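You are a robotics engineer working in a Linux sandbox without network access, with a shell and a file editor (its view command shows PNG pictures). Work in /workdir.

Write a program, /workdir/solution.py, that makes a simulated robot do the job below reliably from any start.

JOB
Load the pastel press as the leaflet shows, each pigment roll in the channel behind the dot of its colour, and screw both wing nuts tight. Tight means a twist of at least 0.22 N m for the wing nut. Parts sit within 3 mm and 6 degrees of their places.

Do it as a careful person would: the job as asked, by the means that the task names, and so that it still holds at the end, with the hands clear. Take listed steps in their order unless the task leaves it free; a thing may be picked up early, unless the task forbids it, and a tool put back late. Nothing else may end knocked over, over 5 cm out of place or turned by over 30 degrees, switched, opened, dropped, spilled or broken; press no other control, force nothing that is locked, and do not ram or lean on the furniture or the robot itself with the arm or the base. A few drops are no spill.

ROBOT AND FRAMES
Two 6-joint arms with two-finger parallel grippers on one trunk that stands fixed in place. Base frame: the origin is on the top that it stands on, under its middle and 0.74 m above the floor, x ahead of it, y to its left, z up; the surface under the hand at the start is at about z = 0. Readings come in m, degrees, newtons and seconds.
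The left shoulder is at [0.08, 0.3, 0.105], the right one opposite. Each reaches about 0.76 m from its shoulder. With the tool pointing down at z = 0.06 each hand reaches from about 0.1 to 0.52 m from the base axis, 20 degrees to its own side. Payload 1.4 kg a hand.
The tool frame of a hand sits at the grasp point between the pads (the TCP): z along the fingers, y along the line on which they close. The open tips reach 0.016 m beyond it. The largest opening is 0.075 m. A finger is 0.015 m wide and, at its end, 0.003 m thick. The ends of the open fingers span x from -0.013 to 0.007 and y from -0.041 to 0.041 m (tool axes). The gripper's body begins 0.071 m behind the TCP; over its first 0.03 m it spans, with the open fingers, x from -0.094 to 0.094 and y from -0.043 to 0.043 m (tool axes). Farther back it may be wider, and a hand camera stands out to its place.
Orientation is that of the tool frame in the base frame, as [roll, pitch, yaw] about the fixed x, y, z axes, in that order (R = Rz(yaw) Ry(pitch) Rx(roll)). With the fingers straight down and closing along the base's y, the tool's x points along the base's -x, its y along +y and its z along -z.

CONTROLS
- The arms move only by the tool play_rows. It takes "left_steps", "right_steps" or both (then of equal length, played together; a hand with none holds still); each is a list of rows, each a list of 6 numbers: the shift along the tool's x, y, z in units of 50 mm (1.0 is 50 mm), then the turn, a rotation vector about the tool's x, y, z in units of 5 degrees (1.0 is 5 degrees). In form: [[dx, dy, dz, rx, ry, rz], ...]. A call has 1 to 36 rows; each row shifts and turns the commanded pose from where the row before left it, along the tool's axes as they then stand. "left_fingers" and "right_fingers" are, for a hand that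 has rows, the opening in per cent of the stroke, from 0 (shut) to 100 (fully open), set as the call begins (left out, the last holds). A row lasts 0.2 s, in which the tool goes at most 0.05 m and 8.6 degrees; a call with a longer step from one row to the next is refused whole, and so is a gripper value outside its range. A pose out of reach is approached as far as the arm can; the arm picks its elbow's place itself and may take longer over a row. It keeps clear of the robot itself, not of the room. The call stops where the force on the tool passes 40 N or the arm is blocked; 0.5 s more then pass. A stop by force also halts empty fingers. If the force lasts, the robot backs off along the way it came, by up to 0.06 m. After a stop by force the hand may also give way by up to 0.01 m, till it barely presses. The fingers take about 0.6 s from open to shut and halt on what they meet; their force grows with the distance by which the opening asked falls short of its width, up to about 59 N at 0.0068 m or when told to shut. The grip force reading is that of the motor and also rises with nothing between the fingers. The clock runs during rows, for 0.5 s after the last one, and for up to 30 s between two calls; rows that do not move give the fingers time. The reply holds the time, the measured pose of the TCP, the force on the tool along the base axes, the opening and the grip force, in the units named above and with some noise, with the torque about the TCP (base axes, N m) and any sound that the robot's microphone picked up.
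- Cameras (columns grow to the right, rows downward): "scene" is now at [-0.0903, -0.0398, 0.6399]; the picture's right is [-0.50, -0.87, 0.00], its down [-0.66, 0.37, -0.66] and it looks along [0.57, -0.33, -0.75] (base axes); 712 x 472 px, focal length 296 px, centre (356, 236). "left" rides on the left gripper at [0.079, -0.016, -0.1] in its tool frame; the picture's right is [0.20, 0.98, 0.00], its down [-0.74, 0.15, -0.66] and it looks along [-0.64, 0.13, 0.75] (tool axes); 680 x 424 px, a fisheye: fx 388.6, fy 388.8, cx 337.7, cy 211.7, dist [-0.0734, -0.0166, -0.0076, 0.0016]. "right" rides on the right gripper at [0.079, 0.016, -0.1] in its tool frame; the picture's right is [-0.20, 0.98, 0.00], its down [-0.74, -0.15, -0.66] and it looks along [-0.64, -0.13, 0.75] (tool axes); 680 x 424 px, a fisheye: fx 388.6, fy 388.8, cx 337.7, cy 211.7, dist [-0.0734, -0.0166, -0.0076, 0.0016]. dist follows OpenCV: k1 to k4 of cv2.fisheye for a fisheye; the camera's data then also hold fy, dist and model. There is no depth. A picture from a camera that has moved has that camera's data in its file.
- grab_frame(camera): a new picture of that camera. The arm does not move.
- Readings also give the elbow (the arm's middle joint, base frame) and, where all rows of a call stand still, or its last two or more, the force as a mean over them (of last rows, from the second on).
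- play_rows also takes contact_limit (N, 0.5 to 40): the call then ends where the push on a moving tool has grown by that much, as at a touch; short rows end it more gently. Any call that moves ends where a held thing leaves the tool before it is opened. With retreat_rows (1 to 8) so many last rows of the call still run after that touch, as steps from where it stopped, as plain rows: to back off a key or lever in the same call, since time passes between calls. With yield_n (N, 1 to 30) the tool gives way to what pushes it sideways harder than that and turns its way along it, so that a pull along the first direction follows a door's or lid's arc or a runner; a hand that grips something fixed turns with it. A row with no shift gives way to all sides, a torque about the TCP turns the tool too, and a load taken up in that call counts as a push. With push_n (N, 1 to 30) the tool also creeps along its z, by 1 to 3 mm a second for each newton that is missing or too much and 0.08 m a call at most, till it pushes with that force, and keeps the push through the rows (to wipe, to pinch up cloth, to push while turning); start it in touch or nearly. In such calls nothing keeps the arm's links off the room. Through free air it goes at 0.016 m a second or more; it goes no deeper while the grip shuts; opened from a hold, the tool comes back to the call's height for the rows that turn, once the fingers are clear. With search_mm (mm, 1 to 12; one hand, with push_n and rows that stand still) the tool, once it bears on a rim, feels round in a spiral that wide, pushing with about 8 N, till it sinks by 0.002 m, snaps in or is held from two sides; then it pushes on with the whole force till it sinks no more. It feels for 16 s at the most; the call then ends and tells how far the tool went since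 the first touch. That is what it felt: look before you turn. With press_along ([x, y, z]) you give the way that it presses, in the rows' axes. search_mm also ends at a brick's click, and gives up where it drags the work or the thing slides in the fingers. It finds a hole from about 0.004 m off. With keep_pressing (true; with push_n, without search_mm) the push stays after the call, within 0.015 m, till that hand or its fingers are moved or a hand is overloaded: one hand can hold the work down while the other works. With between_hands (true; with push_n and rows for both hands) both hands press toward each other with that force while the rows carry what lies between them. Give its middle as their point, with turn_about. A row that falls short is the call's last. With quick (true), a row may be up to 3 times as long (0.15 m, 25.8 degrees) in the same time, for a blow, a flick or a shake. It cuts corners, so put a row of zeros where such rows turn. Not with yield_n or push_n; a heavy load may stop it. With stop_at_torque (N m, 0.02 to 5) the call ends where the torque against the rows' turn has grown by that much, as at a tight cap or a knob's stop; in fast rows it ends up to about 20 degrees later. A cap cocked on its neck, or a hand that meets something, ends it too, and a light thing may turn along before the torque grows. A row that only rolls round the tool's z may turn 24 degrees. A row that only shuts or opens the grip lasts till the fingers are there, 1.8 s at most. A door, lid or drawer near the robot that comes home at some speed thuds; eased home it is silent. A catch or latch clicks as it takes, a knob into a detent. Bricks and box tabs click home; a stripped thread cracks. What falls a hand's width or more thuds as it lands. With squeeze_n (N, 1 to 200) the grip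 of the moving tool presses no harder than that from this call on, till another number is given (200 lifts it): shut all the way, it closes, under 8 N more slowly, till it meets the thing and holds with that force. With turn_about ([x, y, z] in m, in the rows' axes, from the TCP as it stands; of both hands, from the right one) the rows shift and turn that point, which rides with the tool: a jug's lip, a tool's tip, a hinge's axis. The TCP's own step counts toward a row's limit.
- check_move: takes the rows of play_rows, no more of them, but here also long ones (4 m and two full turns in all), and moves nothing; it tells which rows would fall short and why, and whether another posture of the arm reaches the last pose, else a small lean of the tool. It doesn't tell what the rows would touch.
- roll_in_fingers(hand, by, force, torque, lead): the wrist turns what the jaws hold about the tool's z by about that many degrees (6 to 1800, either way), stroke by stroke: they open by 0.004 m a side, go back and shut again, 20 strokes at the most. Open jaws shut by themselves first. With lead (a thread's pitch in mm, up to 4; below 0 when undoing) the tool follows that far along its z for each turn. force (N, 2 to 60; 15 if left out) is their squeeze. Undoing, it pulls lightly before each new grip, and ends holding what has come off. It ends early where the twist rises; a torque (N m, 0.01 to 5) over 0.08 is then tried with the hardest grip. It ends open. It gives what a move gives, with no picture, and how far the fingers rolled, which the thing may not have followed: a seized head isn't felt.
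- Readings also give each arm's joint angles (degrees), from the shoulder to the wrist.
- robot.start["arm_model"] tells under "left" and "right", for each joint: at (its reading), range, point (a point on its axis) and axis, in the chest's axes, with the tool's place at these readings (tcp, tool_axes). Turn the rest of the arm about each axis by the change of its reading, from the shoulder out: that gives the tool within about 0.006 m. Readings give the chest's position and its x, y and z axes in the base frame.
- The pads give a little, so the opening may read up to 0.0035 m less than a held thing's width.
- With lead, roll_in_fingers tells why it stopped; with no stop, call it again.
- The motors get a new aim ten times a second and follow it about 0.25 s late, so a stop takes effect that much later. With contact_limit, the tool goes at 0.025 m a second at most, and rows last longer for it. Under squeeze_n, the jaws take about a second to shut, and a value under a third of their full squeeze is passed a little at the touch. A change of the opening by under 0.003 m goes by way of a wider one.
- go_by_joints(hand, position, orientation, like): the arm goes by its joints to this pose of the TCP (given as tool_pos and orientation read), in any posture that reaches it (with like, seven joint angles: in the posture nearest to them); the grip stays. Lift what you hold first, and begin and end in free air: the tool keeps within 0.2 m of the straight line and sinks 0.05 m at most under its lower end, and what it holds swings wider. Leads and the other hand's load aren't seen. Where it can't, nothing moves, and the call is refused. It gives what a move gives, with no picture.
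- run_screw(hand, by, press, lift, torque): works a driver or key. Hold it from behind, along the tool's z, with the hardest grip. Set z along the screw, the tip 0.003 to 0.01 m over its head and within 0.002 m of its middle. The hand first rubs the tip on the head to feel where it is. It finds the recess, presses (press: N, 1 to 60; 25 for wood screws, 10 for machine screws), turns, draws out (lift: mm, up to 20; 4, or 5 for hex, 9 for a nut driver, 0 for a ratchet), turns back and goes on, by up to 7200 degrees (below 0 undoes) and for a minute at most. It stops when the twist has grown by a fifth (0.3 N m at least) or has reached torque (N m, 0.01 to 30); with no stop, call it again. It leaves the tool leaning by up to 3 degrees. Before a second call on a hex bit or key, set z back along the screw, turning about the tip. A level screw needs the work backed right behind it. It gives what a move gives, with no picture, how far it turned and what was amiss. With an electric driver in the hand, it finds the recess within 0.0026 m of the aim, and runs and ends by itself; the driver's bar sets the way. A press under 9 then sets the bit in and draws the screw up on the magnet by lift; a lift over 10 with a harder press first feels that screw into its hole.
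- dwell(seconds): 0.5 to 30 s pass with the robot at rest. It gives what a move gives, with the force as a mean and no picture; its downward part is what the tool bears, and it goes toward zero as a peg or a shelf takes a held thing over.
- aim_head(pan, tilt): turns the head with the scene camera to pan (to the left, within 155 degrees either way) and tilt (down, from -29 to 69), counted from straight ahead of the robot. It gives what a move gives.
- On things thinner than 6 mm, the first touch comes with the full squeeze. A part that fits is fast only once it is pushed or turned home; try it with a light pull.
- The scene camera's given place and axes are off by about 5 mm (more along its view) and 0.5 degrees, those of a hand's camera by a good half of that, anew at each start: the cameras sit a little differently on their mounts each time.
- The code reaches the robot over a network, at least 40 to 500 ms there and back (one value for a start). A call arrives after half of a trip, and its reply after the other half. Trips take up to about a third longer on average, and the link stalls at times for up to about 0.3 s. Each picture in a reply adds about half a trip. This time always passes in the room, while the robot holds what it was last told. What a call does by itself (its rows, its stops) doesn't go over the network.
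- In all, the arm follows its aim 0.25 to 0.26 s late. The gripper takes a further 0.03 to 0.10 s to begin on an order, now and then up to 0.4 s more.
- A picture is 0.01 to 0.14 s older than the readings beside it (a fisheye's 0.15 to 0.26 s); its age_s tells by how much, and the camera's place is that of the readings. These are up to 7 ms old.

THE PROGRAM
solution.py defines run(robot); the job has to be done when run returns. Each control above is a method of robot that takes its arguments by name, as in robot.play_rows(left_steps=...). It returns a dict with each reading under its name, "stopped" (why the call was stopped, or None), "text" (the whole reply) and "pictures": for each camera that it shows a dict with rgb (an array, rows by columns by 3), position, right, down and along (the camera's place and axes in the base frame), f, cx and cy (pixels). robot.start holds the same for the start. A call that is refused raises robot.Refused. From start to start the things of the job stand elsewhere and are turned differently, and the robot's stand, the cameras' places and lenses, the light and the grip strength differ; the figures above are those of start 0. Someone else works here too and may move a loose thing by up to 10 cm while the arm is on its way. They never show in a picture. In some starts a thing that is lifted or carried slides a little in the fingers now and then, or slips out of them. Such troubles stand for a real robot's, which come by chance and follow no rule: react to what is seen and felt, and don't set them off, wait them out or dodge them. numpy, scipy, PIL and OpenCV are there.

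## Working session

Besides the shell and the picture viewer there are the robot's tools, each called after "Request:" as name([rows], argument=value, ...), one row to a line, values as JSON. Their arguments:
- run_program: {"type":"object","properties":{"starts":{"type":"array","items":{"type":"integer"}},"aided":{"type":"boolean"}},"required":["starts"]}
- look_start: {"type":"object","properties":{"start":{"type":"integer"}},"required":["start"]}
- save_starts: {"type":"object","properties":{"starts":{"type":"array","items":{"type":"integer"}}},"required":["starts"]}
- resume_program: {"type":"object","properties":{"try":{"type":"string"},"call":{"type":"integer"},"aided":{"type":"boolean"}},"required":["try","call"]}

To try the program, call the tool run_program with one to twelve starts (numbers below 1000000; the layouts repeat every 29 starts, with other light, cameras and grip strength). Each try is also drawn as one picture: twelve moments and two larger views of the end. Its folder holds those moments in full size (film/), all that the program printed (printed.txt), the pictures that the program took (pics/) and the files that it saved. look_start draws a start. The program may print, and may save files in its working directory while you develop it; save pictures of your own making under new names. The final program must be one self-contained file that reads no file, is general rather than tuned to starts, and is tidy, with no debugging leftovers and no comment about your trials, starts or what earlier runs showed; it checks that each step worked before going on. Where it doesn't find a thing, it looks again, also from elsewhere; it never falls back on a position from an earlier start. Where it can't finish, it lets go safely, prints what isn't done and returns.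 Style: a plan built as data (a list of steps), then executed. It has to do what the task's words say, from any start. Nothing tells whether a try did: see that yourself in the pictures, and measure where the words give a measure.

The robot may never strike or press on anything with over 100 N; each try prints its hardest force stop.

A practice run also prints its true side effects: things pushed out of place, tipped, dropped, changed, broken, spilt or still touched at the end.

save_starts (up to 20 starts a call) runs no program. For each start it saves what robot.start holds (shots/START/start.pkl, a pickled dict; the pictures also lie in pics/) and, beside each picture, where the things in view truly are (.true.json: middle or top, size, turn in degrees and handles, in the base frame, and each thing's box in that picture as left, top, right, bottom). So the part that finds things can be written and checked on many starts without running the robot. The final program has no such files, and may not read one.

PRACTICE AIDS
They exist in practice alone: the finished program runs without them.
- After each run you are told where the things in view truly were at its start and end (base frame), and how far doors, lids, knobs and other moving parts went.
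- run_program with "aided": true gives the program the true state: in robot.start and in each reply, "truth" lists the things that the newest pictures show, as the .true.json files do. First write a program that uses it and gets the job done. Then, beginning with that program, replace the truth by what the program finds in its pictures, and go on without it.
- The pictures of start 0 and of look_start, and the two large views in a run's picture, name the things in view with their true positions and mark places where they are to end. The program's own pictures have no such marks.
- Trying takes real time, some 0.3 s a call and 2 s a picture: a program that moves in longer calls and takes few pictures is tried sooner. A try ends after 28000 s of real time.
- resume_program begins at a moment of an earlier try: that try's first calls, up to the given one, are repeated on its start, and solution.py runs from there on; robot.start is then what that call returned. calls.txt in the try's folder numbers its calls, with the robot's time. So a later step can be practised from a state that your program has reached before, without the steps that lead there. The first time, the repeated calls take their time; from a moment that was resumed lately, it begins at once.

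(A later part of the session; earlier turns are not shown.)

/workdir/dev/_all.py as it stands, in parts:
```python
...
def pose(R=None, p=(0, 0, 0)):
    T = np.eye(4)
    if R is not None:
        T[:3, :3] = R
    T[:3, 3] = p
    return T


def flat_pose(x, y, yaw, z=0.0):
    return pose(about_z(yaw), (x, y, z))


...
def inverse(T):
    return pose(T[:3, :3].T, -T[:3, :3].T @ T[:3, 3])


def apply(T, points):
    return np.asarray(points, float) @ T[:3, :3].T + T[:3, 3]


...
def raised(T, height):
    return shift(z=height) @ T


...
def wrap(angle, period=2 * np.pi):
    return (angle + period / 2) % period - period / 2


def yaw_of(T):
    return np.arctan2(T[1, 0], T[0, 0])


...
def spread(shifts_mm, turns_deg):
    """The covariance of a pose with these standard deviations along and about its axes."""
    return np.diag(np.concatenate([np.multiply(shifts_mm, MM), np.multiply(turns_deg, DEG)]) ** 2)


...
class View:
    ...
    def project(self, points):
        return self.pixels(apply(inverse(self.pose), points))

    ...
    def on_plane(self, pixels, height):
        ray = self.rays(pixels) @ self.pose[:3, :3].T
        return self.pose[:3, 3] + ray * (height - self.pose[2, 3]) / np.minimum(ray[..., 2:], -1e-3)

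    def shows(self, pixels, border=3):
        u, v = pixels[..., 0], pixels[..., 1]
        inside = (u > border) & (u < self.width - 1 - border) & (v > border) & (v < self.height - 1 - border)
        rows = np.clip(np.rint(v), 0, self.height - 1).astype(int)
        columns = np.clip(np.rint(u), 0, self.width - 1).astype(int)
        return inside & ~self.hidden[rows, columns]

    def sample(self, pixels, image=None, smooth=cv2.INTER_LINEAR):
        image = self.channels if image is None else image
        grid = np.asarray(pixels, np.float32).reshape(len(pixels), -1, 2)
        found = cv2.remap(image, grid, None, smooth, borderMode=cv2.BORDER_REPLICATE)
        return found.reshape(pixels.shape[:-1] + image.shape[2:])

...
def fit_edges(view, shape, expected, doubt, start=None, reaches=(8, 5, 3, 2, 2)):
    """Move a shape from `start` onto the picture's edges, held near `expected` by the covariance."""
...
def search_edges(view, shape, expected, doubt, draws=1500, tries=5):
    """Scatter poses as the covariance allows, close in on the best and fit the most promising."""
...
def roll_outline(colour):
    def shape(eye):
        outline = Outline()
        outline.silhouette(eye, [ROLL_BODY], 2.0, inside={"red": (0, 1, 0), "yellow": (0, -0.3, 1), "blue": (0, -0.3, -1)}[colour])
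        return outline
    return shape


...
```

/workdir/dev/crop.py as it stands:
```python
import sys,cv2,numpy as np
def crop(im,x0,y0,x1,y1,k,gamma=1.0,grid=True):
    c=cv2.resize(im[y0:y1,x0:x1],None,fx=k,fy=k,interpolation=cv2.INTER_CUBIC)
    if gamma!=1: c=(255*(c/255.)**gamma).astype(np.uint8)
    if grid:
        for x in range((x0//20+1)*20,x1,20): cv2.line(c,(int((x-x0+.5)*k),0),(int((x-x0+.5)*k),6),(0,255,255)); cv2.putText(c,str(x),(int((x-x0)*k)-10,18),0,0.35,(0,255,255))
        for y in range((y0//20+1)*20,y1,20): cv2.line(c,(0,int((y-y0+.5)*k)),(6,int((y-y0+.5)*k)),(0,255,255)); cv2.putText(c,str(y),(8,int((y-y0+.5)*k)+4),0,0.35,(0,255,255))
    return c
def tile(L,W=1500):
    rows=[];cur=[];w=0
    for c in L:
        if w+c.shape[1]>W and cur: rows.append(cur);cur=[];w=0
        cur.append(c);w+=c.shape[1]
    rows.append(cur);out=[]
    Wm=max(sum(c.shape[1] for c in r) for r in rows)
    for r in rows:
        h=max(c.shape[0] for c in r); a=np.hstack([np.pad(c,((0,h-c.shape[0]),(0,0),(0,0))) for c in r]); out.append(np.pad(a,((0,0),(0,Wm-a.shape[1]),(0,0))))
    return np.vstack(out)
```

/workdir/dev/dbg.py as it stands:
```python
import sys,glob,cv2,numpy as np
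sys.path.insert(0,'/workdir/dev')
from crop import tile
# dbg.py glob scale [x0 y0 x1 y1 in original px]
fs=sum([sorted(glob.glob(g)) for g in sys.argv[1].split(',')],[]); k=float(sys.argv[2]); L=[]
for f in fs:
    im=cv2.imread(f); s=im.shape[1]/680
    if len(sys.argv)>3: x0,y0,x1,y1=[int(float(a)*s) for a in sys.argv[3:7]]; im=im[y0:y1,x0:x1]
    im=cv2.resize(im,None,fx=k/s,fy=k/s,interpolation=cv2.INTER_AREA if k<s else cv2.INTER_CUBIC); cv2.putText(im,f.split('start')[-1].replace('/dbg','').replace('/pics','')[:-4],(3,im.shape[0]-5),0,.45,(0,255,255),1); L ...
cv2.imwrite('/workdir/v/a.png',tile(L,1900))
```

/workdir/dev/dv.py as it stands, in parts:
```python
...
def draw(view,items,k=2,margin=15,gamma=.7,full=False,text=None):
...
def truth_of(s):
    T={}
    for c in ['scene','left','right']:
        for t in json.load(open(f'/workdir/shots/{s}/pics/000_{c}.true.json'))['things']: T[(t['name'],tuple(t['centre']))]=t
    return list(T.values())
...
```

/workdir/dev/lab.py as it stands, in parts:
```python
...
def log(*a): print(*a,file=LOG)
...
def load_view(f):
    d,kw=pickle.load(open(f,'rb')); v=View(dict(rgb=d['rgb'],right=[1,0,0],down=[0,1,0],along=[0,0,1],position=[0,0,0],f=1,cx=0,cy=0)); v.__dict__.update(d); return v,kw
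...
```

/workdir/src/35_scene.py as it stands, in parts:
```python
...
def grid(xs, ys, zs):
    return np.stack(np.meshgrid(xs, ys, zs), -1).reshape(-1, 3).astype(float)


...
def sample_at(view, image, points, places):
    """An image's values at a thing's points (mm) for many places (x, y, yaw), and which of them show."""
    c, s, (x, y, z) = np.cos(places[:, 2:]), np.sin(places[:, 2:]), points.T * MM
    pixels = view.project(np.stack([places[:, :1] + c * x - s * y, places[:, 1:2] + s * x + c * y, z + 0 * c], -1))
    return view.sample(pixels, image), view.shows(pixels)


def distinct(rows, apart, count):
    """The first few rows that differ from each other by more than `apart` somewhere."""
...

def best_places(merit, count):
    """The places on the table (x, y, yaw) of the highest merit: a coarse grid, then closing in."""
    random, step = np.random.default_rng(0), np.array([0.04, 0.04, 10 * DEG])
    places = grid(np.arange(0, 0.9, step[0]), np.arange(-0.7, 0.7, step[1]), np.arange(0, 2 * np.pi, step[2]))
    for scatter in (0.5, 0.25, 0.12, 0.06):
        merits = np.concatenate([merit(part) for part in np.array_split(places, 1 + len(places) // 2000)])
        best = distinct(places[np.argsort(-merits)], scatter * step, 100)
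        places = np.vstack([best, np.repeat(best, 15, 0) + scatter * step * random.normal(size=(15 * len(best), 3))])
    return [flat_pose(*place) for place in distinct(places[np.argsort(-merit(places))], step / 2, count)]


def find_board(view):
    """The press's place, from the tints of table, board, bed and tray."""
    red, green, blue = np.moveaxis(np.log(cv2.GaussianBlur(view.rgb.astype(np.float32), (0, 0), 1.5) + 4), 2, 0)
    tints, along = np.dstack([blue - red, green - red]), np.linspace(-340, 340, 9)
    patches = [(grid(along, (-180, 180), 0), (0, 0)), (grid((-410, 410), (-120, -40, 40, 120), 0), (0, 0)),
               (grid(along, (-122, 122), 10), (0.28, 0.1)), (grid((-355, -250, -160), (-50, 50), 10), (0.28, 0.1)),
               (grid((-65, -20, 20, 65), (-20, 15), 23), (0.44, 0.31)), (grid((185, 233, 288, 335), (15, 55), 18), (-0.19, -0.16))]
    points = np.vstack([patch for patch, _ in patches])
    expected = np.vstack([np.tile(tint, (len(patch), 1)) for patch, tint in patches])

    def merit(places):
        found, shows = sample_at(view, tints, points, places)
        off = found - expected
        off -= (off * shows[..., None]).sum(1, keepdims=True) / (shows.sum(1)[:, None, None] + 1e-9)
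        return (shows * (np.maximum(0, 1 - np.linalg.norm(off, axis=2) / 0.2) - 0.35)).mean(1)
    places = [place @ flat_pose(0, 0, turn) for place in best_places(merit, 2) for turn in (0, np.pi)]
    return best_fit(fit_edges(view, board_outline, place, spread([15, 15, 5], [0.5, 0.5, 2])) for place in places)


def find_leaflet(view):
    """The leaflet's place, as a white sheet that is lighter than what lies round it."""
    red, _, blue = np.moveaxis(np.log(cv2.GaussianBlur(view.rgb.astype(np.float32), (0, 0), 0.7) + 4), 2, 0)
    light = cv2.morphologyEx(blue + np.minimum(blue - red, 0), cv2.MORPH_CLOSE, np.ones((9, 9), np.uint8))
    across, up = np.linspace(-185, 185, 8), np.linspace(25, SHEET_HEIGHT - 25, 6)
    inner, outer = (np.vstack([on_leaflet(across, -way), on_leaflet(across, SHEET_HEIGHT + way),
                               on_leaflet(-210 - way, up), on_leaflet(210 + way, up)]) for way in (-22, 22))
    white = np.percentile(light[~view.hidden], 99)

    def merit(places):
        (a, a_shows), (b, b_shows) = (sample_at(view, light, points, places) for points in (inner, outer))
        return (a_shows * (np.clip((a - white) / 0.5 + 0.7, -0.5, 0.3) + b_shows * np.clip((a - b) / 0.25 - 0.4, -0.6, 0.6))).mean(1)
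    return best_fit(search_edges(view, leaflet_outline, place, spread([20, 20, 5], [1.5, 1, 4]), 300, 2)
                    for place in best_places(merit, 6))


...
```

```bash
cd /workdir; python - <<'EOF'
import re
p='src/35_scene.py'; s=open(p).read()
old=s[s.index('def best_places'):s.index('def find_board')]
new='''def best_places(merit, count, step=(0.04, 0.04, 10 * DEG), low=(0, -0.7, 0), high=(0.9, 0.7, 2 * np.pi)):
    """The places on the table (x, y, yaw) of the highest merit: a coarse grid, then closing in."""
    random, step = np.random.default_rng(0), np.array(step)
    places = grid(*map(np.arange, low, high, step))
    for scatter in (0.5, 0.25, 0.12, 0.06):
        merits = np.concatenate([merit(part) for part in np.array_split(places, 1 + len(places) // 2000)])
        best = distinct(places[np.argsort(-merits)], scatter * step, 100)
        places = np.vstack([best, np.repeat(best, 15, 0) + scatter * step * random.normal(size=(15 * len(best), 3))])
    return [flat_pose(*place) for place in distinct(places[np.argsort(-merit(places))], step, count)]


def log_colours(view, blur):
    return np.moveaxis(np.log(cv2.GaussianBlur(view.rgb.astype(np.float32), (0, 0), blur) + 4), 2, 0)


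'''
s=s.replace(old,new)
s=s.replace('red, green, blue = np.moveaxis(np.log(cv2.GaussianBlur(view.rgb.astype(np.float32), (0, 0), 1.5) + 4), 2, 0)','red, green, blue = log_colours(view, 1.5)')
s=s.replace('red, _, blue = np.moveaxis(np.log(cv2.GaussianBlur(view.rgb.astype(np.float32), (0, 0), 0.7) + 4), 2, 0)','red, _, blue = log_colours(view, 0.7)')
open(p,'w').write(s)
EOF
cat > src/37_parts.py <<'EOF'
# --------------------------------------------------------------------------------------- parts

def tints(view, press):
    """How much redder than green and greener than blue each pixel is, with the grey board as neutral."""
    red, green, blue = log_colours(view, 1.0)
    ratios = np.dstack([red - green, green - blue])
    board = view.project(apply(press, grid(np.arange(-360, 361, 30), np.arange(-135, 136, 30), 10) * MM))
    board = board[view.shows(board)]
    cast = np.median(view.sample(board, ratios), 0) if len(board) > 30 else np.zeros(2)
    return np.moveaxis(ratios - np.clip(cast, -0.15, 0.15), 2, 0)


def colour_mask(view, press, colour):
    redness, yellowness = tints(view, press)
    return {"red": redness > 0.6, "blue": (yellowness < -0.3) & (redness < -0.2), "yellow": yellowness > 0.9,
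            "brass": (yellowness > 0.36) & (redness < 0.6 * yellowness)}[colour] & ~view.hidden


def patches(view, mask, height, area):
    """The middles, at that height, of the patches of a mask that are about as large as `area`."""
    mask = cv2.morphologyEx(mask.astype(np.uint8), cv2.MORPH_CLOSE, np.ones((5, 5), np.uint8))
    _, _, stats, centres = cv2.connectedComponentsWithStats(mask)
    points = view.on_plane(centres[1:], height)
    ranges = np.linalg.norm(points - view.pose[:3, 3], axis=1)
    sizes = stats[1:, cv2.CC_STAT_AREA] * (ranges / view.focal[0]) ** 2 / area
    return points[(ranges < 0.42) & (sizes > 0.3) & (sizes < 2.2)]


class Part:
    """A loose part of the press: its look, its box (mm), and where it was last seen."""

    def __init__(self, name, shape, low, high, mass):
        self.name, self.shape, self.low, self.high, self.mass = name, shape, np.array(low), np.array(high), mass
        self.place, self.done = None, False

    def search(self, view, press):
        """The fits of this part wherever the view shows something like it."""
        fits = [search_edges(view, self.shape, place, doubt, 600, 3) for place, doubt in self.guesses(view, press)]
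        return [fit_edges(view, self.shape, self.levelled(fit.place), self.LYING, fit.place, (3, 2, 2)) for fit in fits]

    @staticmethod
    def levelled(place):
        return flat_pose(*place[:2, 3], yaw_of(place), place[2, 3])


class Mould(Part):
    LYING = spread([8, 8, 4], [3, 2.5, 5])

    def __init__(self, name, shape, height, mass, lightness):
        super().__init__(name, shape, (-83, -29, 0), (83, 29, height / MM), mass)
        self.height, self.lightness = height, lightness

    def guesses(self, view, press):
        """Where the view shows an oblong that is lighter, or darker, than what lies round it."""
        light, top = self.lightness * log_colours(view, 1.0)[2], self.height / MM + 7
        along, across = np.array([-70, -52, -17, 17, 52, 70]), np.array([-14, 14])
        inner, outer = (np.vstack([grid(along, (-29 - way, 29 + way), top), grid((-83 - way, 83 + way), across, top)]) for way in (-10, 12))

        def merit(places):
            (a, a_shows), (b, b_shows) = (sample_at(view, light, points, places) for points in (inner, outer))
            even = 1 - np.minimum(np.abs(a - np.median(a, 1, keepdims=True)) / 0.2, 2)
            return (a_shows * (0.4 * even + b_shows * np.clip((a - b) / 0.2 - 0.4, -0.6, 0.8))).mean(1)
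        middle = view.on_plane(view.centre - (0, 90), top * MM)[:2]
        places = best_places(merit, 4, (0.016, 0.016, 7.5 * DEG), (*middle - 0.3, 0), (*middle + 0.3, np.pi))
        return [(raised(place, 7 * MM), spread([6, 6, 4], [4, 3, 3])) for place in places]


class Roll(Part):
    LYING = spread([5, 5, 6], [6, 0.01, 10])

    def __init__(self, colour):
        super().__init__(colour + " roll", roll_outline(colour), (-8, -22.5, -8), (8, 22.5, 8), 0.015)
        self.colour = colour

    def guesses(self, view, press):
        points = patches(view, colour_mask(view, press, self.colour), 24 * MM, 2 * ROLL_RADIUS * ROLL_LENGTH)
        return [(flat_pose(*point[:2], yaw, point[2]), spread([4, 4, 7], [4, 0.01, 15]))
                for point in points for yaw in np.arange(4) * np.pi / 4]


class Nut(Part):
    LYING = spread([5, 5, 4], [1, 1, 10])

    def __init__(self, name):
        super().__init__(name, nut_outline, (-20.5, -9, 0), (20.5, 9, 25), 0.02)

    def guesses(self, view, press):
        points = patches(view, colour_mask(view, press, "brass"), 20 * MM, 500 * MM ** 2)
        return [(flat_pose(*point[:2], yaw, BOARD_TOP), spread([4, 4, 3], [1, 1, 15]))
                for point in points for yaw in np.arange(4) * np.pi / 4]


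EOF
cd dev; cat > det.py <<'EOF'
from lab import *
parts={'lower mould':Mould('lower',lower_outline,LOWER_HEIGHT,.12,1),'steel-backed upper mould':Mould('upper',upper_outline,UPPER_HEIGHT,.25,-1),'red pigment roll':Roll('red'),'blue pigment roll':Roll('blue'),'yellow pigment roll':Roll('yellow'),'wing nut':Nut('nut')}
sel=sys.argv[2] if len(sys.argv)>2 else ''
for f in sorted(glob.glob(sys.argv[1])):
    v,kw=load_view(f)
    if kw['tag']!='survey': continue
    S=int(re.search(r'start(\d+)',f).group(1))
    T=kw['truth']; b=T['press work board'][0]; B=flat_pose(*b['centre'][:2],b['yaw']*DEG); C=kw['press']@inverse(B)
    line=f'{S} {f[-8:-4]}'
    for n,p in parts.items():
        if not re.search(sel,n): continue
        t0=time.time(); fits=sorted(p.search(v,kw['press']),key=lambda f:-f.score); dt=time.time()-t0
        tr=[C@flat_pose(*t['centre'][:2],t['yaw']*DEG,t['centre'][2]-(p.low[2]+p.high[2])/2*MM) for t in T.get(n) or [t for t in truth_of(S%29) if t['name']==n]]
        seen=[];out=''
        for fit in fits:
            if any(np.linalg.norm(fit.place[:3,3]-q)<.02 for q in seen) or fit.share<.3: continue
            seen.append(fit.place[:3,3]); d=min([(np.linalg.norm(t[:3,3]-fit.place[:3,3])/MM,wrap(yaw_of(t)-yaw_of(fit.place),np.pi)/DEG) for t in tr])
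            out+=f" [{fit.share:.2f} n{fit.count} "+(f"{d[0]:.0f}mm {d[1]:.0f}°" if d[0]<25 else "WRONG")+f" R{np.linalg.norm(fit.place[:3,3]-v.pose[:3,3]):.2f}]"
        if out: line+=f' | {p.name[:5]}'+out
    print(line,flush=True)
EOF
time python det.py '/workdir/runs/021_start*/views/*.pkl' mould
```

```text
119 0033 | lower [0.75 n277 3mm 0° R0.42] | upper [0.80 n151 3mm -1° R0.43]
119 0035 | lower [0.82 n308 5mm 0° R0.48] | upper [0.71 n215 WRONG R0.63] [0.50 n215 WRONG R0.56] [0.46 n196 WRONG R0.44]
119 0037 | lower [0.76 n308 5mm 0° R0.35] | upper [0.91 n199 5mm -1° R0.41]
119 0039 | upper [0.75 n134 WRONG R0.43]
119 0041 | upper [0.54 n124 WRONG R0.26]
119 0043 | upper [0.60 n215 WRONG R0.41] [0.55 n215 WRONG R0.45] [0.54 n215 WRONG R0.39]
120 0036 | lower [0.48 n308 WRONG R0.54] | upper [0.79 n215 5mm -0° R0.34]
120 0038 | lower [0.30 n290 WRONG R0.36] | upper [0.79 n215 2mm -0° R0.36]
120 0040 | lower [0.40 n262 WRONG R0.58] [0.41 n262 WRONG R0.61] | upper [0.60 n215 WRONG R0.46] [0.56 n207 WRONG R0.45] [0.42 n215 WRONG R0.39]
120 0042 | upper [0.50 n215 WRONG R0.45] [0.36 n215 WRONG R0.43]
120 0044 | lower [0.36 n308 WRONG R0.33] | upper [0.52 n192 WRONG R0.27]
120 0046 | lower [0.32 n308 WRONG R0.30] | upper [0.62 n157 WRONG R0.33] [0.73 n127 WRONG R0.32] [0.49 n215 WRONG R0.43]
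121 0036 | lower [0.44 n308 WRONG R0.53] | upper [0.81 n215 3mm -0° R0.38]
121 0038 | lower [0.82 n308 7mm -0° R0.56] | upper [0.51 n215 WRONG R0.52] [0.47 n215 WRONG R0.49] [0.46 n215 WRONG R0.37] [0.45 n215 WRONG R0.50]
121 0040 | lower [0.79 n308 5mm -0° R0.42] | upper [0.59 n215 WRONG R0.47] [0.56 n215 WRONG R0.45] [0.50 n215 WRONG R0.50] [0.51 n215 WRONG R0.45]
121 0042 | upper [0.54 n196 WRONG R0.23]
121 0044 | upper [0.84 n215 3mm 1° R0.54] [0.62 n195 WRONG R0.27]
121 0046 | upper [0.58 n215 WRONG R0.43] [0.48 n215 WRONG R0.39] [0.44 n215 WRONG R0.37]
125 0019 | lower [0.68 n308 1mm 0° R0.47]
125 0021 | lower [0.41 n308 WRONG R0.47] [0.65 n189 2mm 0° R0.39] | upper [0.91 n168 1mm 0° R0.51]
125 0023 | lower [0.80 n308 1mm 0° R0.34] | upper [0.71 n215 2mm 0° R0.40]
125 0025 | upper [0.46 n215 WRONG R0.39] [0.42 n215 WRONG R0.40] [0.36 n146 WRONG R0.37]
125 0027 | upper [0.62 n215 WRONG R0.32]
125 0029 | upper [0.60 n200 WRONG R0.28]
129 0033 | lower [0.71 n231 2mm 1° R0.38] [0.44 n262 WRONG R0.54] | upper [0.79 n120 24mm -0° R0.52]
129 0035 | lower [0.34 n308 WRONG R0.51] | upper [0.68 n215 WRONG R0.64] [0.67 n215 WRONG R0.65] [0.55 n168 WRONG R0.60]
129 0037 | lower [0.66 n308 2mm 0° R0.35] | upper [0.62 n204 WRONG R0.43] [0.59 n215 WRONG R0.40] [0.53 n215 WRONG R0.38] [0.50 n215 WRONG R0.47]
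129 0039 | upper [0.57 n196 WRONG R0.25] [0.51 n179 WRONG R0.23]
129 0041 | upper [0.71 n192 WRONG R0.31] [0.52 n196 WRONG R0.28]
129 0043 | upper [0.46 n215 WRONG R0.35]
131 0036 | lower [0.73 n246 5mm -0° R0.46] | upper [0.76 n196 3mm 1° R0.42]
131 0038 | lower [0.75 n308 3mm 1° R0.53] | upper [0.66 n215 WRONG R0.63] [0.50 n215 WRONG R0.64] [0.40 n215 WRONG R0.50] [0.37 n158 WRONG R0.34]
131 0040 | lower [0.77 n290 2mm -0° R0.39] | upper [0.58 n215 WRONG R0.39] [0.54 n168 WRONG R0.47] [0.53 n168 WRONG R0.45] [0.34 n196 WRONG R0.36]
131 0042 | lower [0.30 n288 WRONG R0.41] | upper [0.58 n199 WRONG R0.25] [0.43 n215 WRONG R0.39]
131 0044 | lower [0.31 n279 WRONG R0.43] | upper [0.47 n196 WRONG R0.28]
133 0033 | lower [0.74 n286 0mm 1° R0.35] | upper [0.67 n215 WRONG R0.50] [0.66 n215 WRONG R0.48] [0.52 n215 WRONG R0.48]
133 0035 | lower [0.67 n308 4mm 0° R0.35] | upper [0.78 n215 9mm 0° R0.57] [0.55 n215 23mm 2° R0.54]
133 0037 | lower [0.49 n308 WRONG R0.61] | upper [0.83 n215 6mm -0° R0.43]
133 0039 | upper [0.52 n196 WRONG R0.24] [0.43 n196 WRONG R0.24]
133 0041 | upper [0.61 n196 WRONG R0.28]
133 0043 | upper [0.71 n123 WRONG R0.30] [0.35 n215 WRONG R0.33] [0.33 n215 WRONG R0.37] [0.43 n151 WRONG R0.35]
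142 0036 | lower [0.51 n262 WRONG R0.53] | upper [0.84 n215 3mm -0° R0.43]
142 0038 | lower [0.40 n290 WRONG R0.53] [0.35 n308 WRONG R0.50] | upper [0.69 n215 WRONG R0.66] [0.61 n215 WRONG R0.58] [0.63 n168 WRONG R0.62]
142 0040 | lower [0.70 n308 4mm 1° R0.41] | upper [0.82 n170 9mm -0° R0.43] [0.45 n215 WRONG R0.46]
142 0042 | upper [0.49 n178 WRONG R0.43] [0.34 n207 WRONG R0.40] [0.33 n168 WRONG R0.38]
142 0044 | lower [0.40 n308 WRONG R0.37] | upper [0.49 n142 WRONG R0.26]
142 0046 | lower [0.33 n251 WRONG R0.45] | upper [0.61 n215 WRONG R0.41]
real	1m1.984s
user	0m59.481s
sys	0m2.728s
```

```bash
cd /workdir/dev; time python det.py '/workdir/runs/021_start*/views/*.pkl' 'roll|nut'
```

```text
119 0033
119 0035
119 0037
119 0039 | red r [0.98 n49 3mm 1° R0.22] | blue  [0.99 n23 4mm -0° R0.21] | nut [0.93 n77 5mm 0° R0.26] [0.92 n72 4mm 0° R0.26]
119 0041 | red r [0.97 n57 4mm -0° R0.24] [0.41 n59 21mm -90° R0.22] | blue  [0.99 n56 4mm 0° R0.24] | yello [0.53 n49 20mm 90° R0.26] | nut [0.95 n80 7mm 0° R0.33] [0.94 n79 5mm 1° R0.31] [0.30 n62 WRONG R0.27]
119 0043
120 0036
120 0038
120 0040
120 0042 | red r [0.90 n58 5mm 1° R0.23] | blue  [0.97 n58 5mm -0° R0.21] | yello [0.94 n58 6mm -0° R0.21] | nut [0.95 n57 5mm -0° R0.29] [0.96 n30 4mm 0° R0.29]
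120 0044 | red r [0.98 n55 4mm 0° R0.26] [0.36 n59 18mm -90° R0.24] | blue  [0.99 n54 5mm 0° R0.26] | yello [0.95 n56 8mm 2° R0.28] | nut [0.96 n82 5mm 0° R0.35] [0.96 n79 7mm 0° R0.37] [0.36 n68 WRONG R0.29]
120 0046 | nut [0.30 n56 WRONG R0.30]
121 0036
121 0038
121 0040
121 0042 | red r [0.87 n58 4mm -1° R0.23] | blue  [0.97 n57 5mm -0° R0.22] | yello [0.95 n58 5mm -0° R0.22] | nut [0.89 n67 6mm 1° R0.29] [0.91 n45 6mm 0° R0.29]
121 0044 | red r [0.97 n54 5mm 0° R0.26] [0.37 n59 17mm 90° R0.25] | blue  [0.98 n54 4mm 0° R0.26] | yello [0.94 n56 11mm 3° R0.29] | nut [0.91 n82 8mm 1° R0.35] [0.94 n60 9mm 1° R0.36]
121 0046 | nut [0.32 n63 WRONG R0.27]
125 0019
125 0021
125 0023
125 0025
125 0027 | red r [0.65 n55 13mm 3° R0.35] | blue  [0.96 n53 5mm 1° R0.31] | nut [0.91 n72 3mm 0° R0.25] [0.91 n64 2mm 0° R0.28] [0.41 n65 WRONG R0.30]
125 0029 | red r [0.59 n58 2mm -1° R0.30] | blue  [0.98 n44 10mm -0° R0.26] | yello [0.90 n40 3mm 1° R0.24] | nut [0.94 n63 2mm -1° R0.29] [0.39 n50 WRONG R0.25]
129 0033
129 0035
129 0037
129 0039 | red r [0.76 n58 4mm -0° R0.31] | blue  [0.94 n58 5mm 1° R0.23] | yello [0.94 n58 5mm -0° R0.22] | nut [0.92 n75 5mm 0° R0.32]
129 0041 | blue  [0.99 n52 4mm -0° R0.27] | yello [0.97 n53 5mm -0° R0.27] | nut [0.93 n81 6mm 0° R0.37] [0.93 n73 7mm -0° R0.37] [0.34 n65 WRONG R0.29]
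129 0043 | red r [0.99 n51 2mm 0° R0.29] [0.46 n49 WRONG R0.31] | nut [0.35 n72 WRONG R0.29]
131 0036
131 0038
131 0040
131 0042 | red r [0.94 n57 2mm -75° R0.26] | blue  [0.92 n58 4mm 1° R0.23] | yello [0.92 n58 4mm -0° R0.22] | nut [0.95 n28 4mm 0° R0.32]
131 0044 | red r [0.97 n52 4mm -74° R0.29] | blue  [0.98 n53 3mm -0° R0.26] | yello [0.97 n54 4mm 0° R0.26] | nut [0.95 n82 6mm -0° R0.36] [0.94 n76 9mm -0° R0.38] [0.34 n66 WRONG R0.28]
133 0033
133 0035
133 0037
133 0039 | red r [0.90 n57 11mm 1° R0.25] | blue  [0.95 n57 4mm 0° R0.23] | yello [0.96 n57 5mm 0° R0.22] | nut [0.95 n49 5mm -0° R0.31] [0.89 n41 5mm 1° R0.29]
133 0041 | red r [0.97 n54 6mm -0° R0.27] [0.36 n59 15mm 90° R0.26] | blue  [0.98 n54 4mm 0° R0.27] | yello [0.96 n55 9mm 2° R0.29] | nut [0.95 n82 6mm -0° R0.37] [0.96 n55 7mm 1° R0.37]
133 0043
142 0036
142 0038
142 0040
142 0042 | red r [0.82 n59 3mm 2° R0.24] | blue  [0.99 n33 4mm -0° R0.21] | nut [0.89 n76 5mm -0° R0.27] [0.90 n74 5mm -0° R0.28] [0.37 n38 WRONG R0.23]
142 0044 | red r [0.96 n57 4mm -1° R0.25] [0.42 n59 21mm -90° R0.23] | blue  [0.99 n56 4mm -0° R0.24] | nut [0.94 n81 8mm -0° R0.34] [0.92 n81 6mm -0° R0.33] [0.51 n50 WRONG R0.40] [0.33 n44 WRONG R0.27]
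142 0046 | nut [0.34 n62 WRONG R0.27]
real	0m27.700s
user	0m27.638s
sys	0m0.372s
```

```bash
cd /workdir; python dev/dbg.py 'runs/021_start120/dbg/003[68]survey*,runs/021_start120/dbg/0040survey*,runs/021_start129/dbg/0037survey*,runs/021_start121/dbg/0036survey*,runs/021_start142/dbg/0036survey*,runs/021_start133/dbg/003[37]survey*,runs/021_start142/dbg/0044survey*' 0.92
```

```text
(no output)
```

View /workdir/v/a.png

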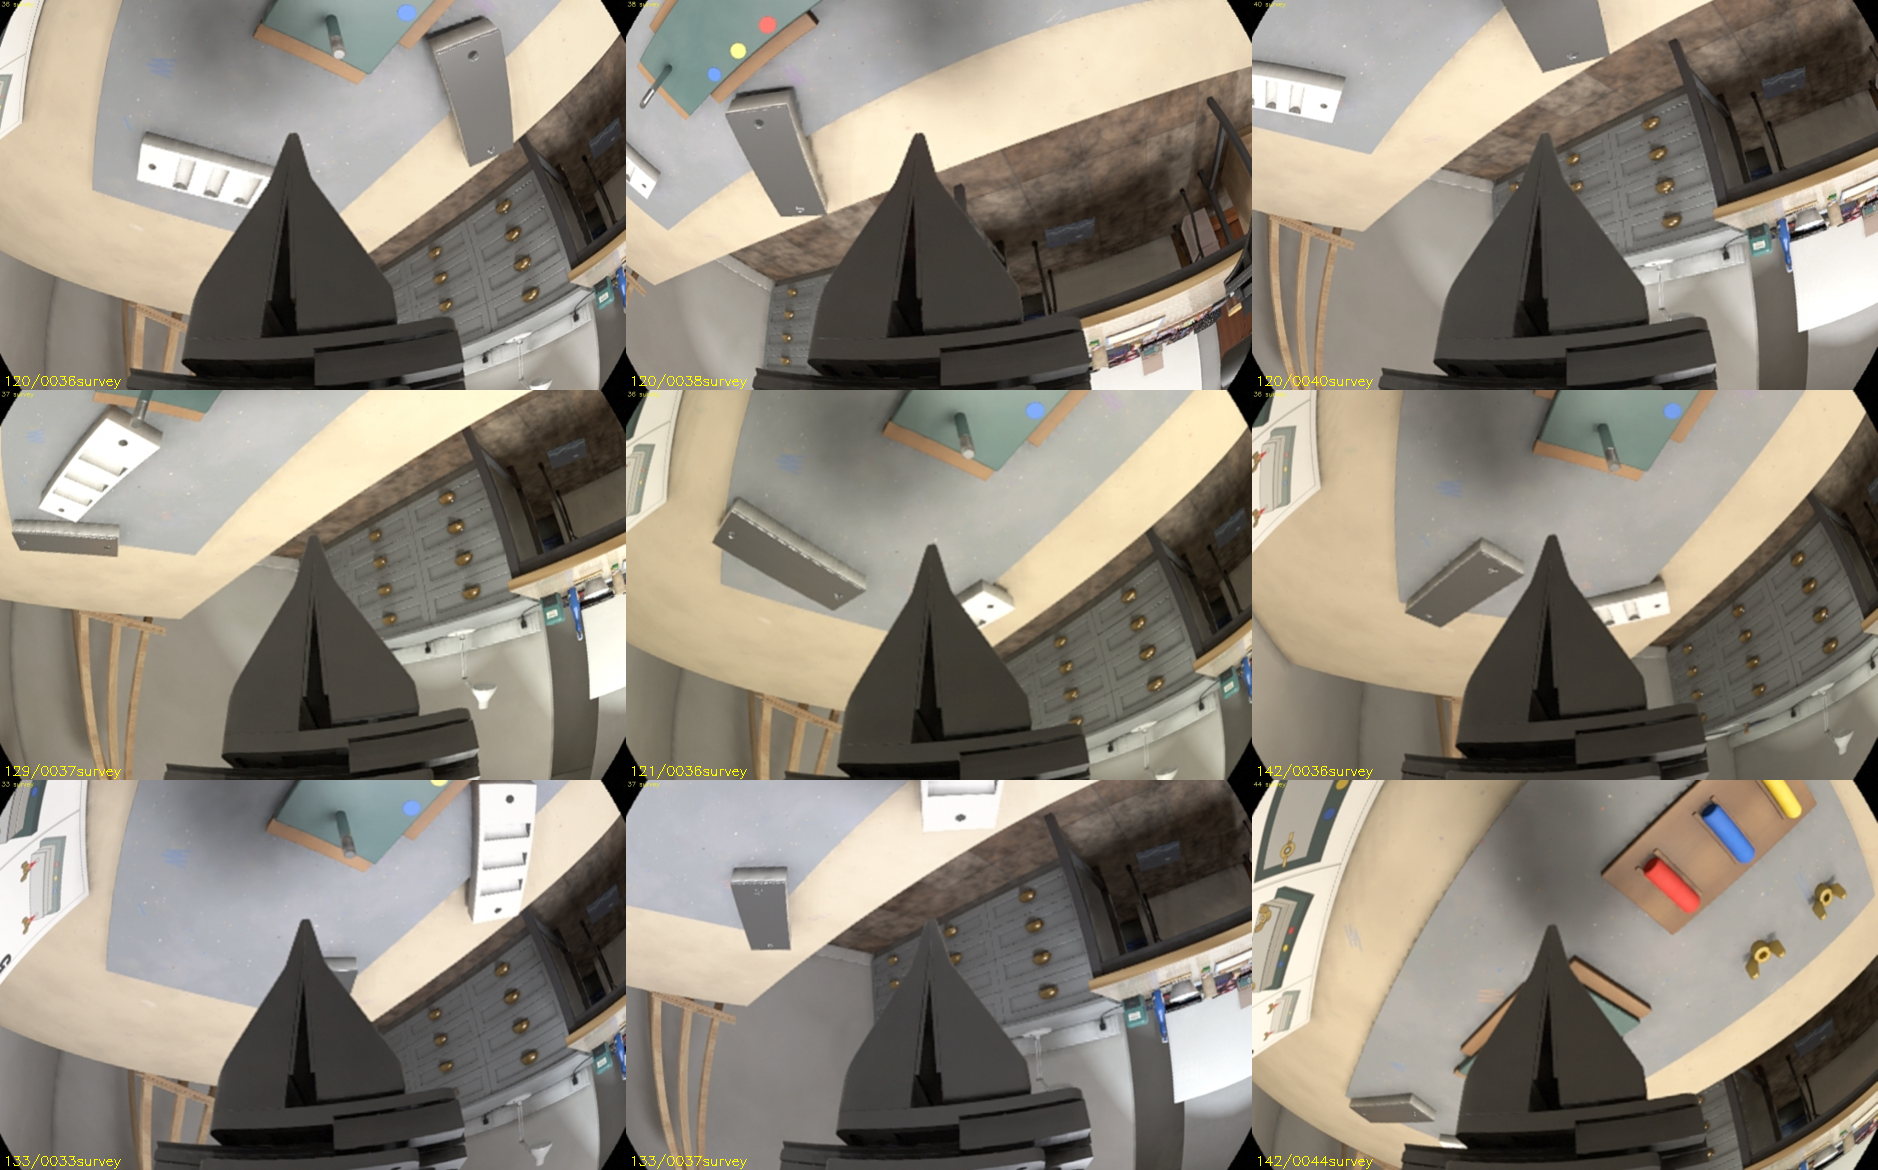

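```bash
cd /workdir; python - <<'EOF'
p='src/37_parts.py'; s=open(p).read()
old=s[s.index('def tints'):s.index('def patches')]
new='''def tints(view, press):
    """Against the grey board: how much redder than green, greener than blue, and lighter each pixel is."""
    red, green, blue = log_colours(view, 1.0)
    ratios = np.dstack([red - green, green - blue, blue])
    board = view.project(apply(press, grid(np.arange(-360, 361, 20), np.arange(-140, 141, 20), 10) * MM))
    board = board[view.shows(board)]
    grey = np.median(view.sample(board, ratios), 0) if len(board) > 30 else np.array([0, 0, 5.1])
    return np.moveaxis(ratios - np.clip(grey, (-0.15, -0.15, 4.7), (0.15, 0.15, 5.3)), 2, 0)


def colour_masks(view, press):
    red, yellow, light = tints(view, press)
    white = (light > 0.2) & (yellow < 0.15) & (light > np.percentile(light[~view.hidden], 99.7) - 0.16)
    return {"red": red > 0.6, "blue": (yellow < -0.3) & (red < -0.2), "yellow": (yellow > 0.7) & (light + yellow > -0.1),
            "brass": (yellow > 0.36) & (red < 0.6 * yellow), "white": white, "ground": (light > -0.25) & ~white,
            "steel": (np.abs(red - 0.03) < 0.09) & (np.abs(yellow - 0.04) < 0.11) & (light < -0.18) & (light > -1.1)}


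'''
s=s.replace(old,new)
old=s[s.index('    def __init__(self, name, shape, height, mass, lightness)'):s.index('class Roll')]
new='''    def __init__(self, name, shape, height, mass, colour):
        super().__init__(name, shape, (-83, -29, 0), (83, 29, height / MM), mass, colour)
        self.height = height

    def guesses(self, view, masks):
        """Where the view shows an oblong of the mould's colour with board or table round it."""
        image = cv2.GaussianBlur(np.dstack([masks[self.colour], masks["ground"]]).astype(np.float32), (0, 0), 1.5)
        along, across, top = (-70, -52, -17, 17, 52, 70), (-14, 14), self.height / MM + 7
        inner, outer = (np.vstack([grid(along, (-29 - way, 29 + way), top), grid((-83 - way, 83 + way), across, top)])
                        for way in (-9, 11))

        def merit(places):
            (a, a_shows), (b, b_shows) = (sample_at(view, image, points, places) for points in (inner, outer))
            return (a_shows * (a[..., 0] - 0.5 + b_shows * a[..., 0] * (b[..., 1] - b[..., 0]))).mean(1)
        middle = view.on_plane(view.centre - (0, 90), top * MM)[:2]
        places = best_places(merit, 3, (0.016, 0.016, 7.5 * DEG), (*middle - 0.3, 0), (*middle + 0.3, np.pi))
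        good = merit(np.array([(*place[:2, 3], yaw_of(place)) for place in places])) > 0.45
        return [(raised(place, 7 * MM), spread([6, 6, 4], [4, 3, 3])) for place, ok in zip(places, good) if ok]


'''
s=s.replace(old,new)
s=s.replace('''low, high, mass):
        self.name, self.shape, self.low, self.high, self.mass = name, shape, np.array(low), np.array(high), mass
''','''low, high, mass, colour):
        self.name, self.shape, self.colour = name, shape, colour
        self.low, self.high, self.mass = np.array(low), np.array(high), mass
''')
s=s.replace('def search(self, view, press)','def search(self, view, masks)').replace('self.guesses(view, press)','self.guesses(view, masks)').replace('def guesses(self, view, press)','def guesses(self, view, masks)')
s=s.replace('(8, 22.5, 8), 0.015)\n        self.colour = colour\n','(8, 22.5, 8), 0.015, colour)\n').replace('0.02)\n','0.02, "brass")\n')
s=s.replace('colour_mask(view, press, self.colour)','masks[self.colour]').replace('colour_mask(view, press, "brass")','masks[self.colour]')
s=s.replace('cv2.morphologyEx(mask.astype(np.uint8)','cv2.morphologyEx((mask & ~view.hidden).astype(np.uint8)')
open(p,'w').write(s)
p='dev/det.py'; s=open(p).read()
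s=s.replace(".12,1)",".12,'white')").replace(".25,-1)",".25,'steel')").replace("p.search(v,kw['press'])","p.search(v,masks)").replace("    line=f'{S}","    masks=colour_masks(v,kw['press']); line=f'{S}").replace("print(line,flush=True)","if '|' in line: print(line,flush=True)")
open(p,'w').write(s)
EOF
cd dev; time python det.py '/workdir/runs/021_start*/views/*.pkl' 'mould|yellow'
```

```text
119 0033 | lower [0.75 n277 3mm 0° R0.42] | upper [0.80 n151 3mm -1° R0.43]
119 0035 | lower [0.82 n308 4mm 0° R0.48] | upper [0.41 n62 WRONG R0.25]
119 0037 | lower [0.76 n308 5mm 0° R0.35] | upper [0.91 n199 5mm -1° R0.41]
119 0041 | lower [0.43 n308 WRONG R0.38] [0.43 n252 WRONG R0.28] | yello [0.53 n49 19mm 90° R0.26]
119 0043 | upper [0.45 n155 WRONG R0.40]
120 0036 | lower [0.80 n211 4mm 0° R0.38] | upper [0.79 n215 5mm -0° R0.34]
120 0038 | upper [0.79 n215 2mm -0° R0.36]
120 0040 | lower [0.81 n173 2mm 1° R0.37]
120 0042 | upper [0.44 n153 WRONG R0.45] | yello [0.94 n58 6mm -0° R0.21]
120 0044 | lower [0.43 n276 WRONG R0.41] | yello [0.95 n56 8mm 2° R0.28] [0.33 n44 23mm -86° R0.27]
120 0046 | upper [0.71 n141 12mm 0° R0.46] [0.76 n126 WRONG R0.32]
121 0036 | lower [0.71 n78 8mm -0° R0.47] | upper [0.72 n215 9mm -2° R0.38]
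121 0038 | lower [0.82 n308 7mm -0° R0.56]
121 0040 | lower [0.79 n308 5mm -0° R0.42] | upper [0.88 n215 WRONG R0.43] [0.88 n69 5mm 1° R0.39]
121 0042 | yello [0.96 n58 5mm -0° R0.22]
121 0044 | lower [0.41 n308 WRONG R0.40] [0.41 n301 WRONG R0.42] [0.40 n287 WRONG R0.31] | upper [0.84 n215 3mm 1° R0.54] | yello [0.95 n56 11mm 3° R0.29] [0.33 n47 20mm -87° R0.28]
121 0046 | upper [0.49 n215 WRONG R0.37]
125 0019 | lower [0.68 n308 1mm 0° R0.47] | upper [0.31 n131 WRONG R0.28]
125 0021 | lower [0.65 n189 2mm 0° R0.39] | upper [0.91 n168 1mm 0° R0.51]
125 0023 | lower [0.80 n308 1mm 0° R0.34] | upper [0.71 n215 2mm 0° R0.40]
125 0027 | upper [0.46 n117 WRONG R0.24]
125 0029 | upper [0.55 n215 WRONG R0.46]
129 0033 | lower [0.71 n231 2mm 1° R0.38] | upper [0.79 n119 8mm -1° R0.51]
129 0035 | lower [0.50 n308 WRONG R0.45]
129 0037 | lower [0.66 n308 2mm 0° R0.35] | upper [0.86 n215 2mm 0° R0.49]
129 0039 | yello [0.94 n58 5mm -0° R0.22]
129 0041 | lower [0.41 n308 WRONG R0.44] [0.39 n256 WRONG R0.31] | yello [0.98 n53 5mm -0° R0.27]
129 0043 | lower [0.33 n175 WRONG R0.23] | upper [0.41 n214 WRONG R0.35]
131 0036 | lower [0.73 n246 5mm -0° R0.46] | upper [0.76 n196 3mm 1° R0.42]
131 0038 | lower [0.75 n308 3mm 1° R0.53]
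131 0040 | lower [0.77 n290 2mm -0° R0.39] | upper [0.34 n172 WRONG R0.58]
131 0042 | upper [0.43 n90 WRONG R0.24] | yello [0.92 n58 4mm -0° R0.22]
131 0044 | yello [0.97 n54 4mm 0° R0.27]
133 0033 | lower [0.74 n286 0mm 1° R0.35]
133 0035 | lower [0.67 n308 4mm 0° R0.35] | upper [0.86 n215 13mm -0° R0.57]
133 0037 | lower [0.81 n89 1mm -0° R0.25] [0.31 n97 WRONG R0.27] | upper [0.83 n215 6mm -0° R0.43]
133 0039 | lower [0.53 n308 10mm 1° R0.47] | upper [0.35 n108 WRONG R0.43]
133 0041 | lower [0.40 n308 WRONG R0.38] [0.39 n281 WRONG R0.30] | yello [0.96 n55 9mm 2° R0.29]
133 0043 | upper [0.46 n215 WRONG R0.42] [0.63 n135 WRONG R0.31] [0.38 n147 WRONG R0.36]
142 0036 | lower [0.79 n135 3mm 0° R0.47] | upper [0.84 n215 3mm -0° R0.43]
142 0038 | lower [0.81 n308 4mm 0° R0.55] | upper [0.81 n215 WRONG R0.56] [0.39 n65 WRONG R0.25]
142 0040 | lower [0.70 n308 4mm 1° R0.41] | upper [0.82 n170 9mm -0° R0.43]
142 0044 | lower [0.39 n308 WRONG R0.36] | upper [0.46 n129 WRONG R0.56] | yello [0.99 n33 5mm -0° R0.26]
142 0046 | upper [0.49 n211 WRONG R0.40] [0.38 n215 WRONG R0.30]
real	0m46.121s
user	0m43.777s
sys	0m2.612s
```

```bash
cd /workdir/dev; cat > a.py <<'EOF'
from lab import *
p=Mould('upper',upper_outline,UPPER_HEIGHT,.25,'steel'); L=[]
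for S,n in [(121,40),(142,38),(120,46),(133,43),(125,29),(119,41)]:
    v,kw=load_view(f'/workdir/runs/021_start{S}/views/{n:04d}.pkl'); m=colour_masks(v,kw['press'])
    if S==119: p=Roll('yellow')
    fits=p.search(v,m); print(S,[(round(f.share,2),apply(inverse(kw['press']),f.place[:3,3])) for f in fits])
    L.append(draw(v,[(p.shape,f.place) for f in fits],k=1,full=True)[:300]); L.append((np.dstack([m['steel'],m['ground'],m[p.colour]])*255).astype(np.uint8)[:300])
cv2.imwrite('/workdir/v/a.png',tile(L,1400))
EOF
python a.py
```

```text
121 [(0.88, array([-0.32, -0.15,  0.01])), (0.88, array([-0.28,  0.07,  0.01]))]
142 [(0.39, array([ 0.14, -0.11,  0.01])), (0.81, array([-0.32, -0.12,  0.01]))]
120 [(0.76, array([0.01, 0.46, 0.01])), (0.67, array([-0.  ,  0.46,  0.01])), (0.71, array([-0.06, -0.15,  0.01]))]
133 [(0.63, array([0.03, 0.45, 0.01])), (0.38, array([-0.02,  0.52,  0.01])), (0.46, array([-0.14,  0.52,  0.01]))]
125 [(0.55, array([0.49, 0.33, 0.01])), (0.54, array([0.49, 0.34, 0.01]))]
119 [(0.99, array([0.32, 0.03, 0.02])), (0.53, array([0.32, 0.02, 0.03])), (0.96, array([0.32, 0.03, 0.02])), (0.98, array([0.32, 0.03, 0.02]))]
```

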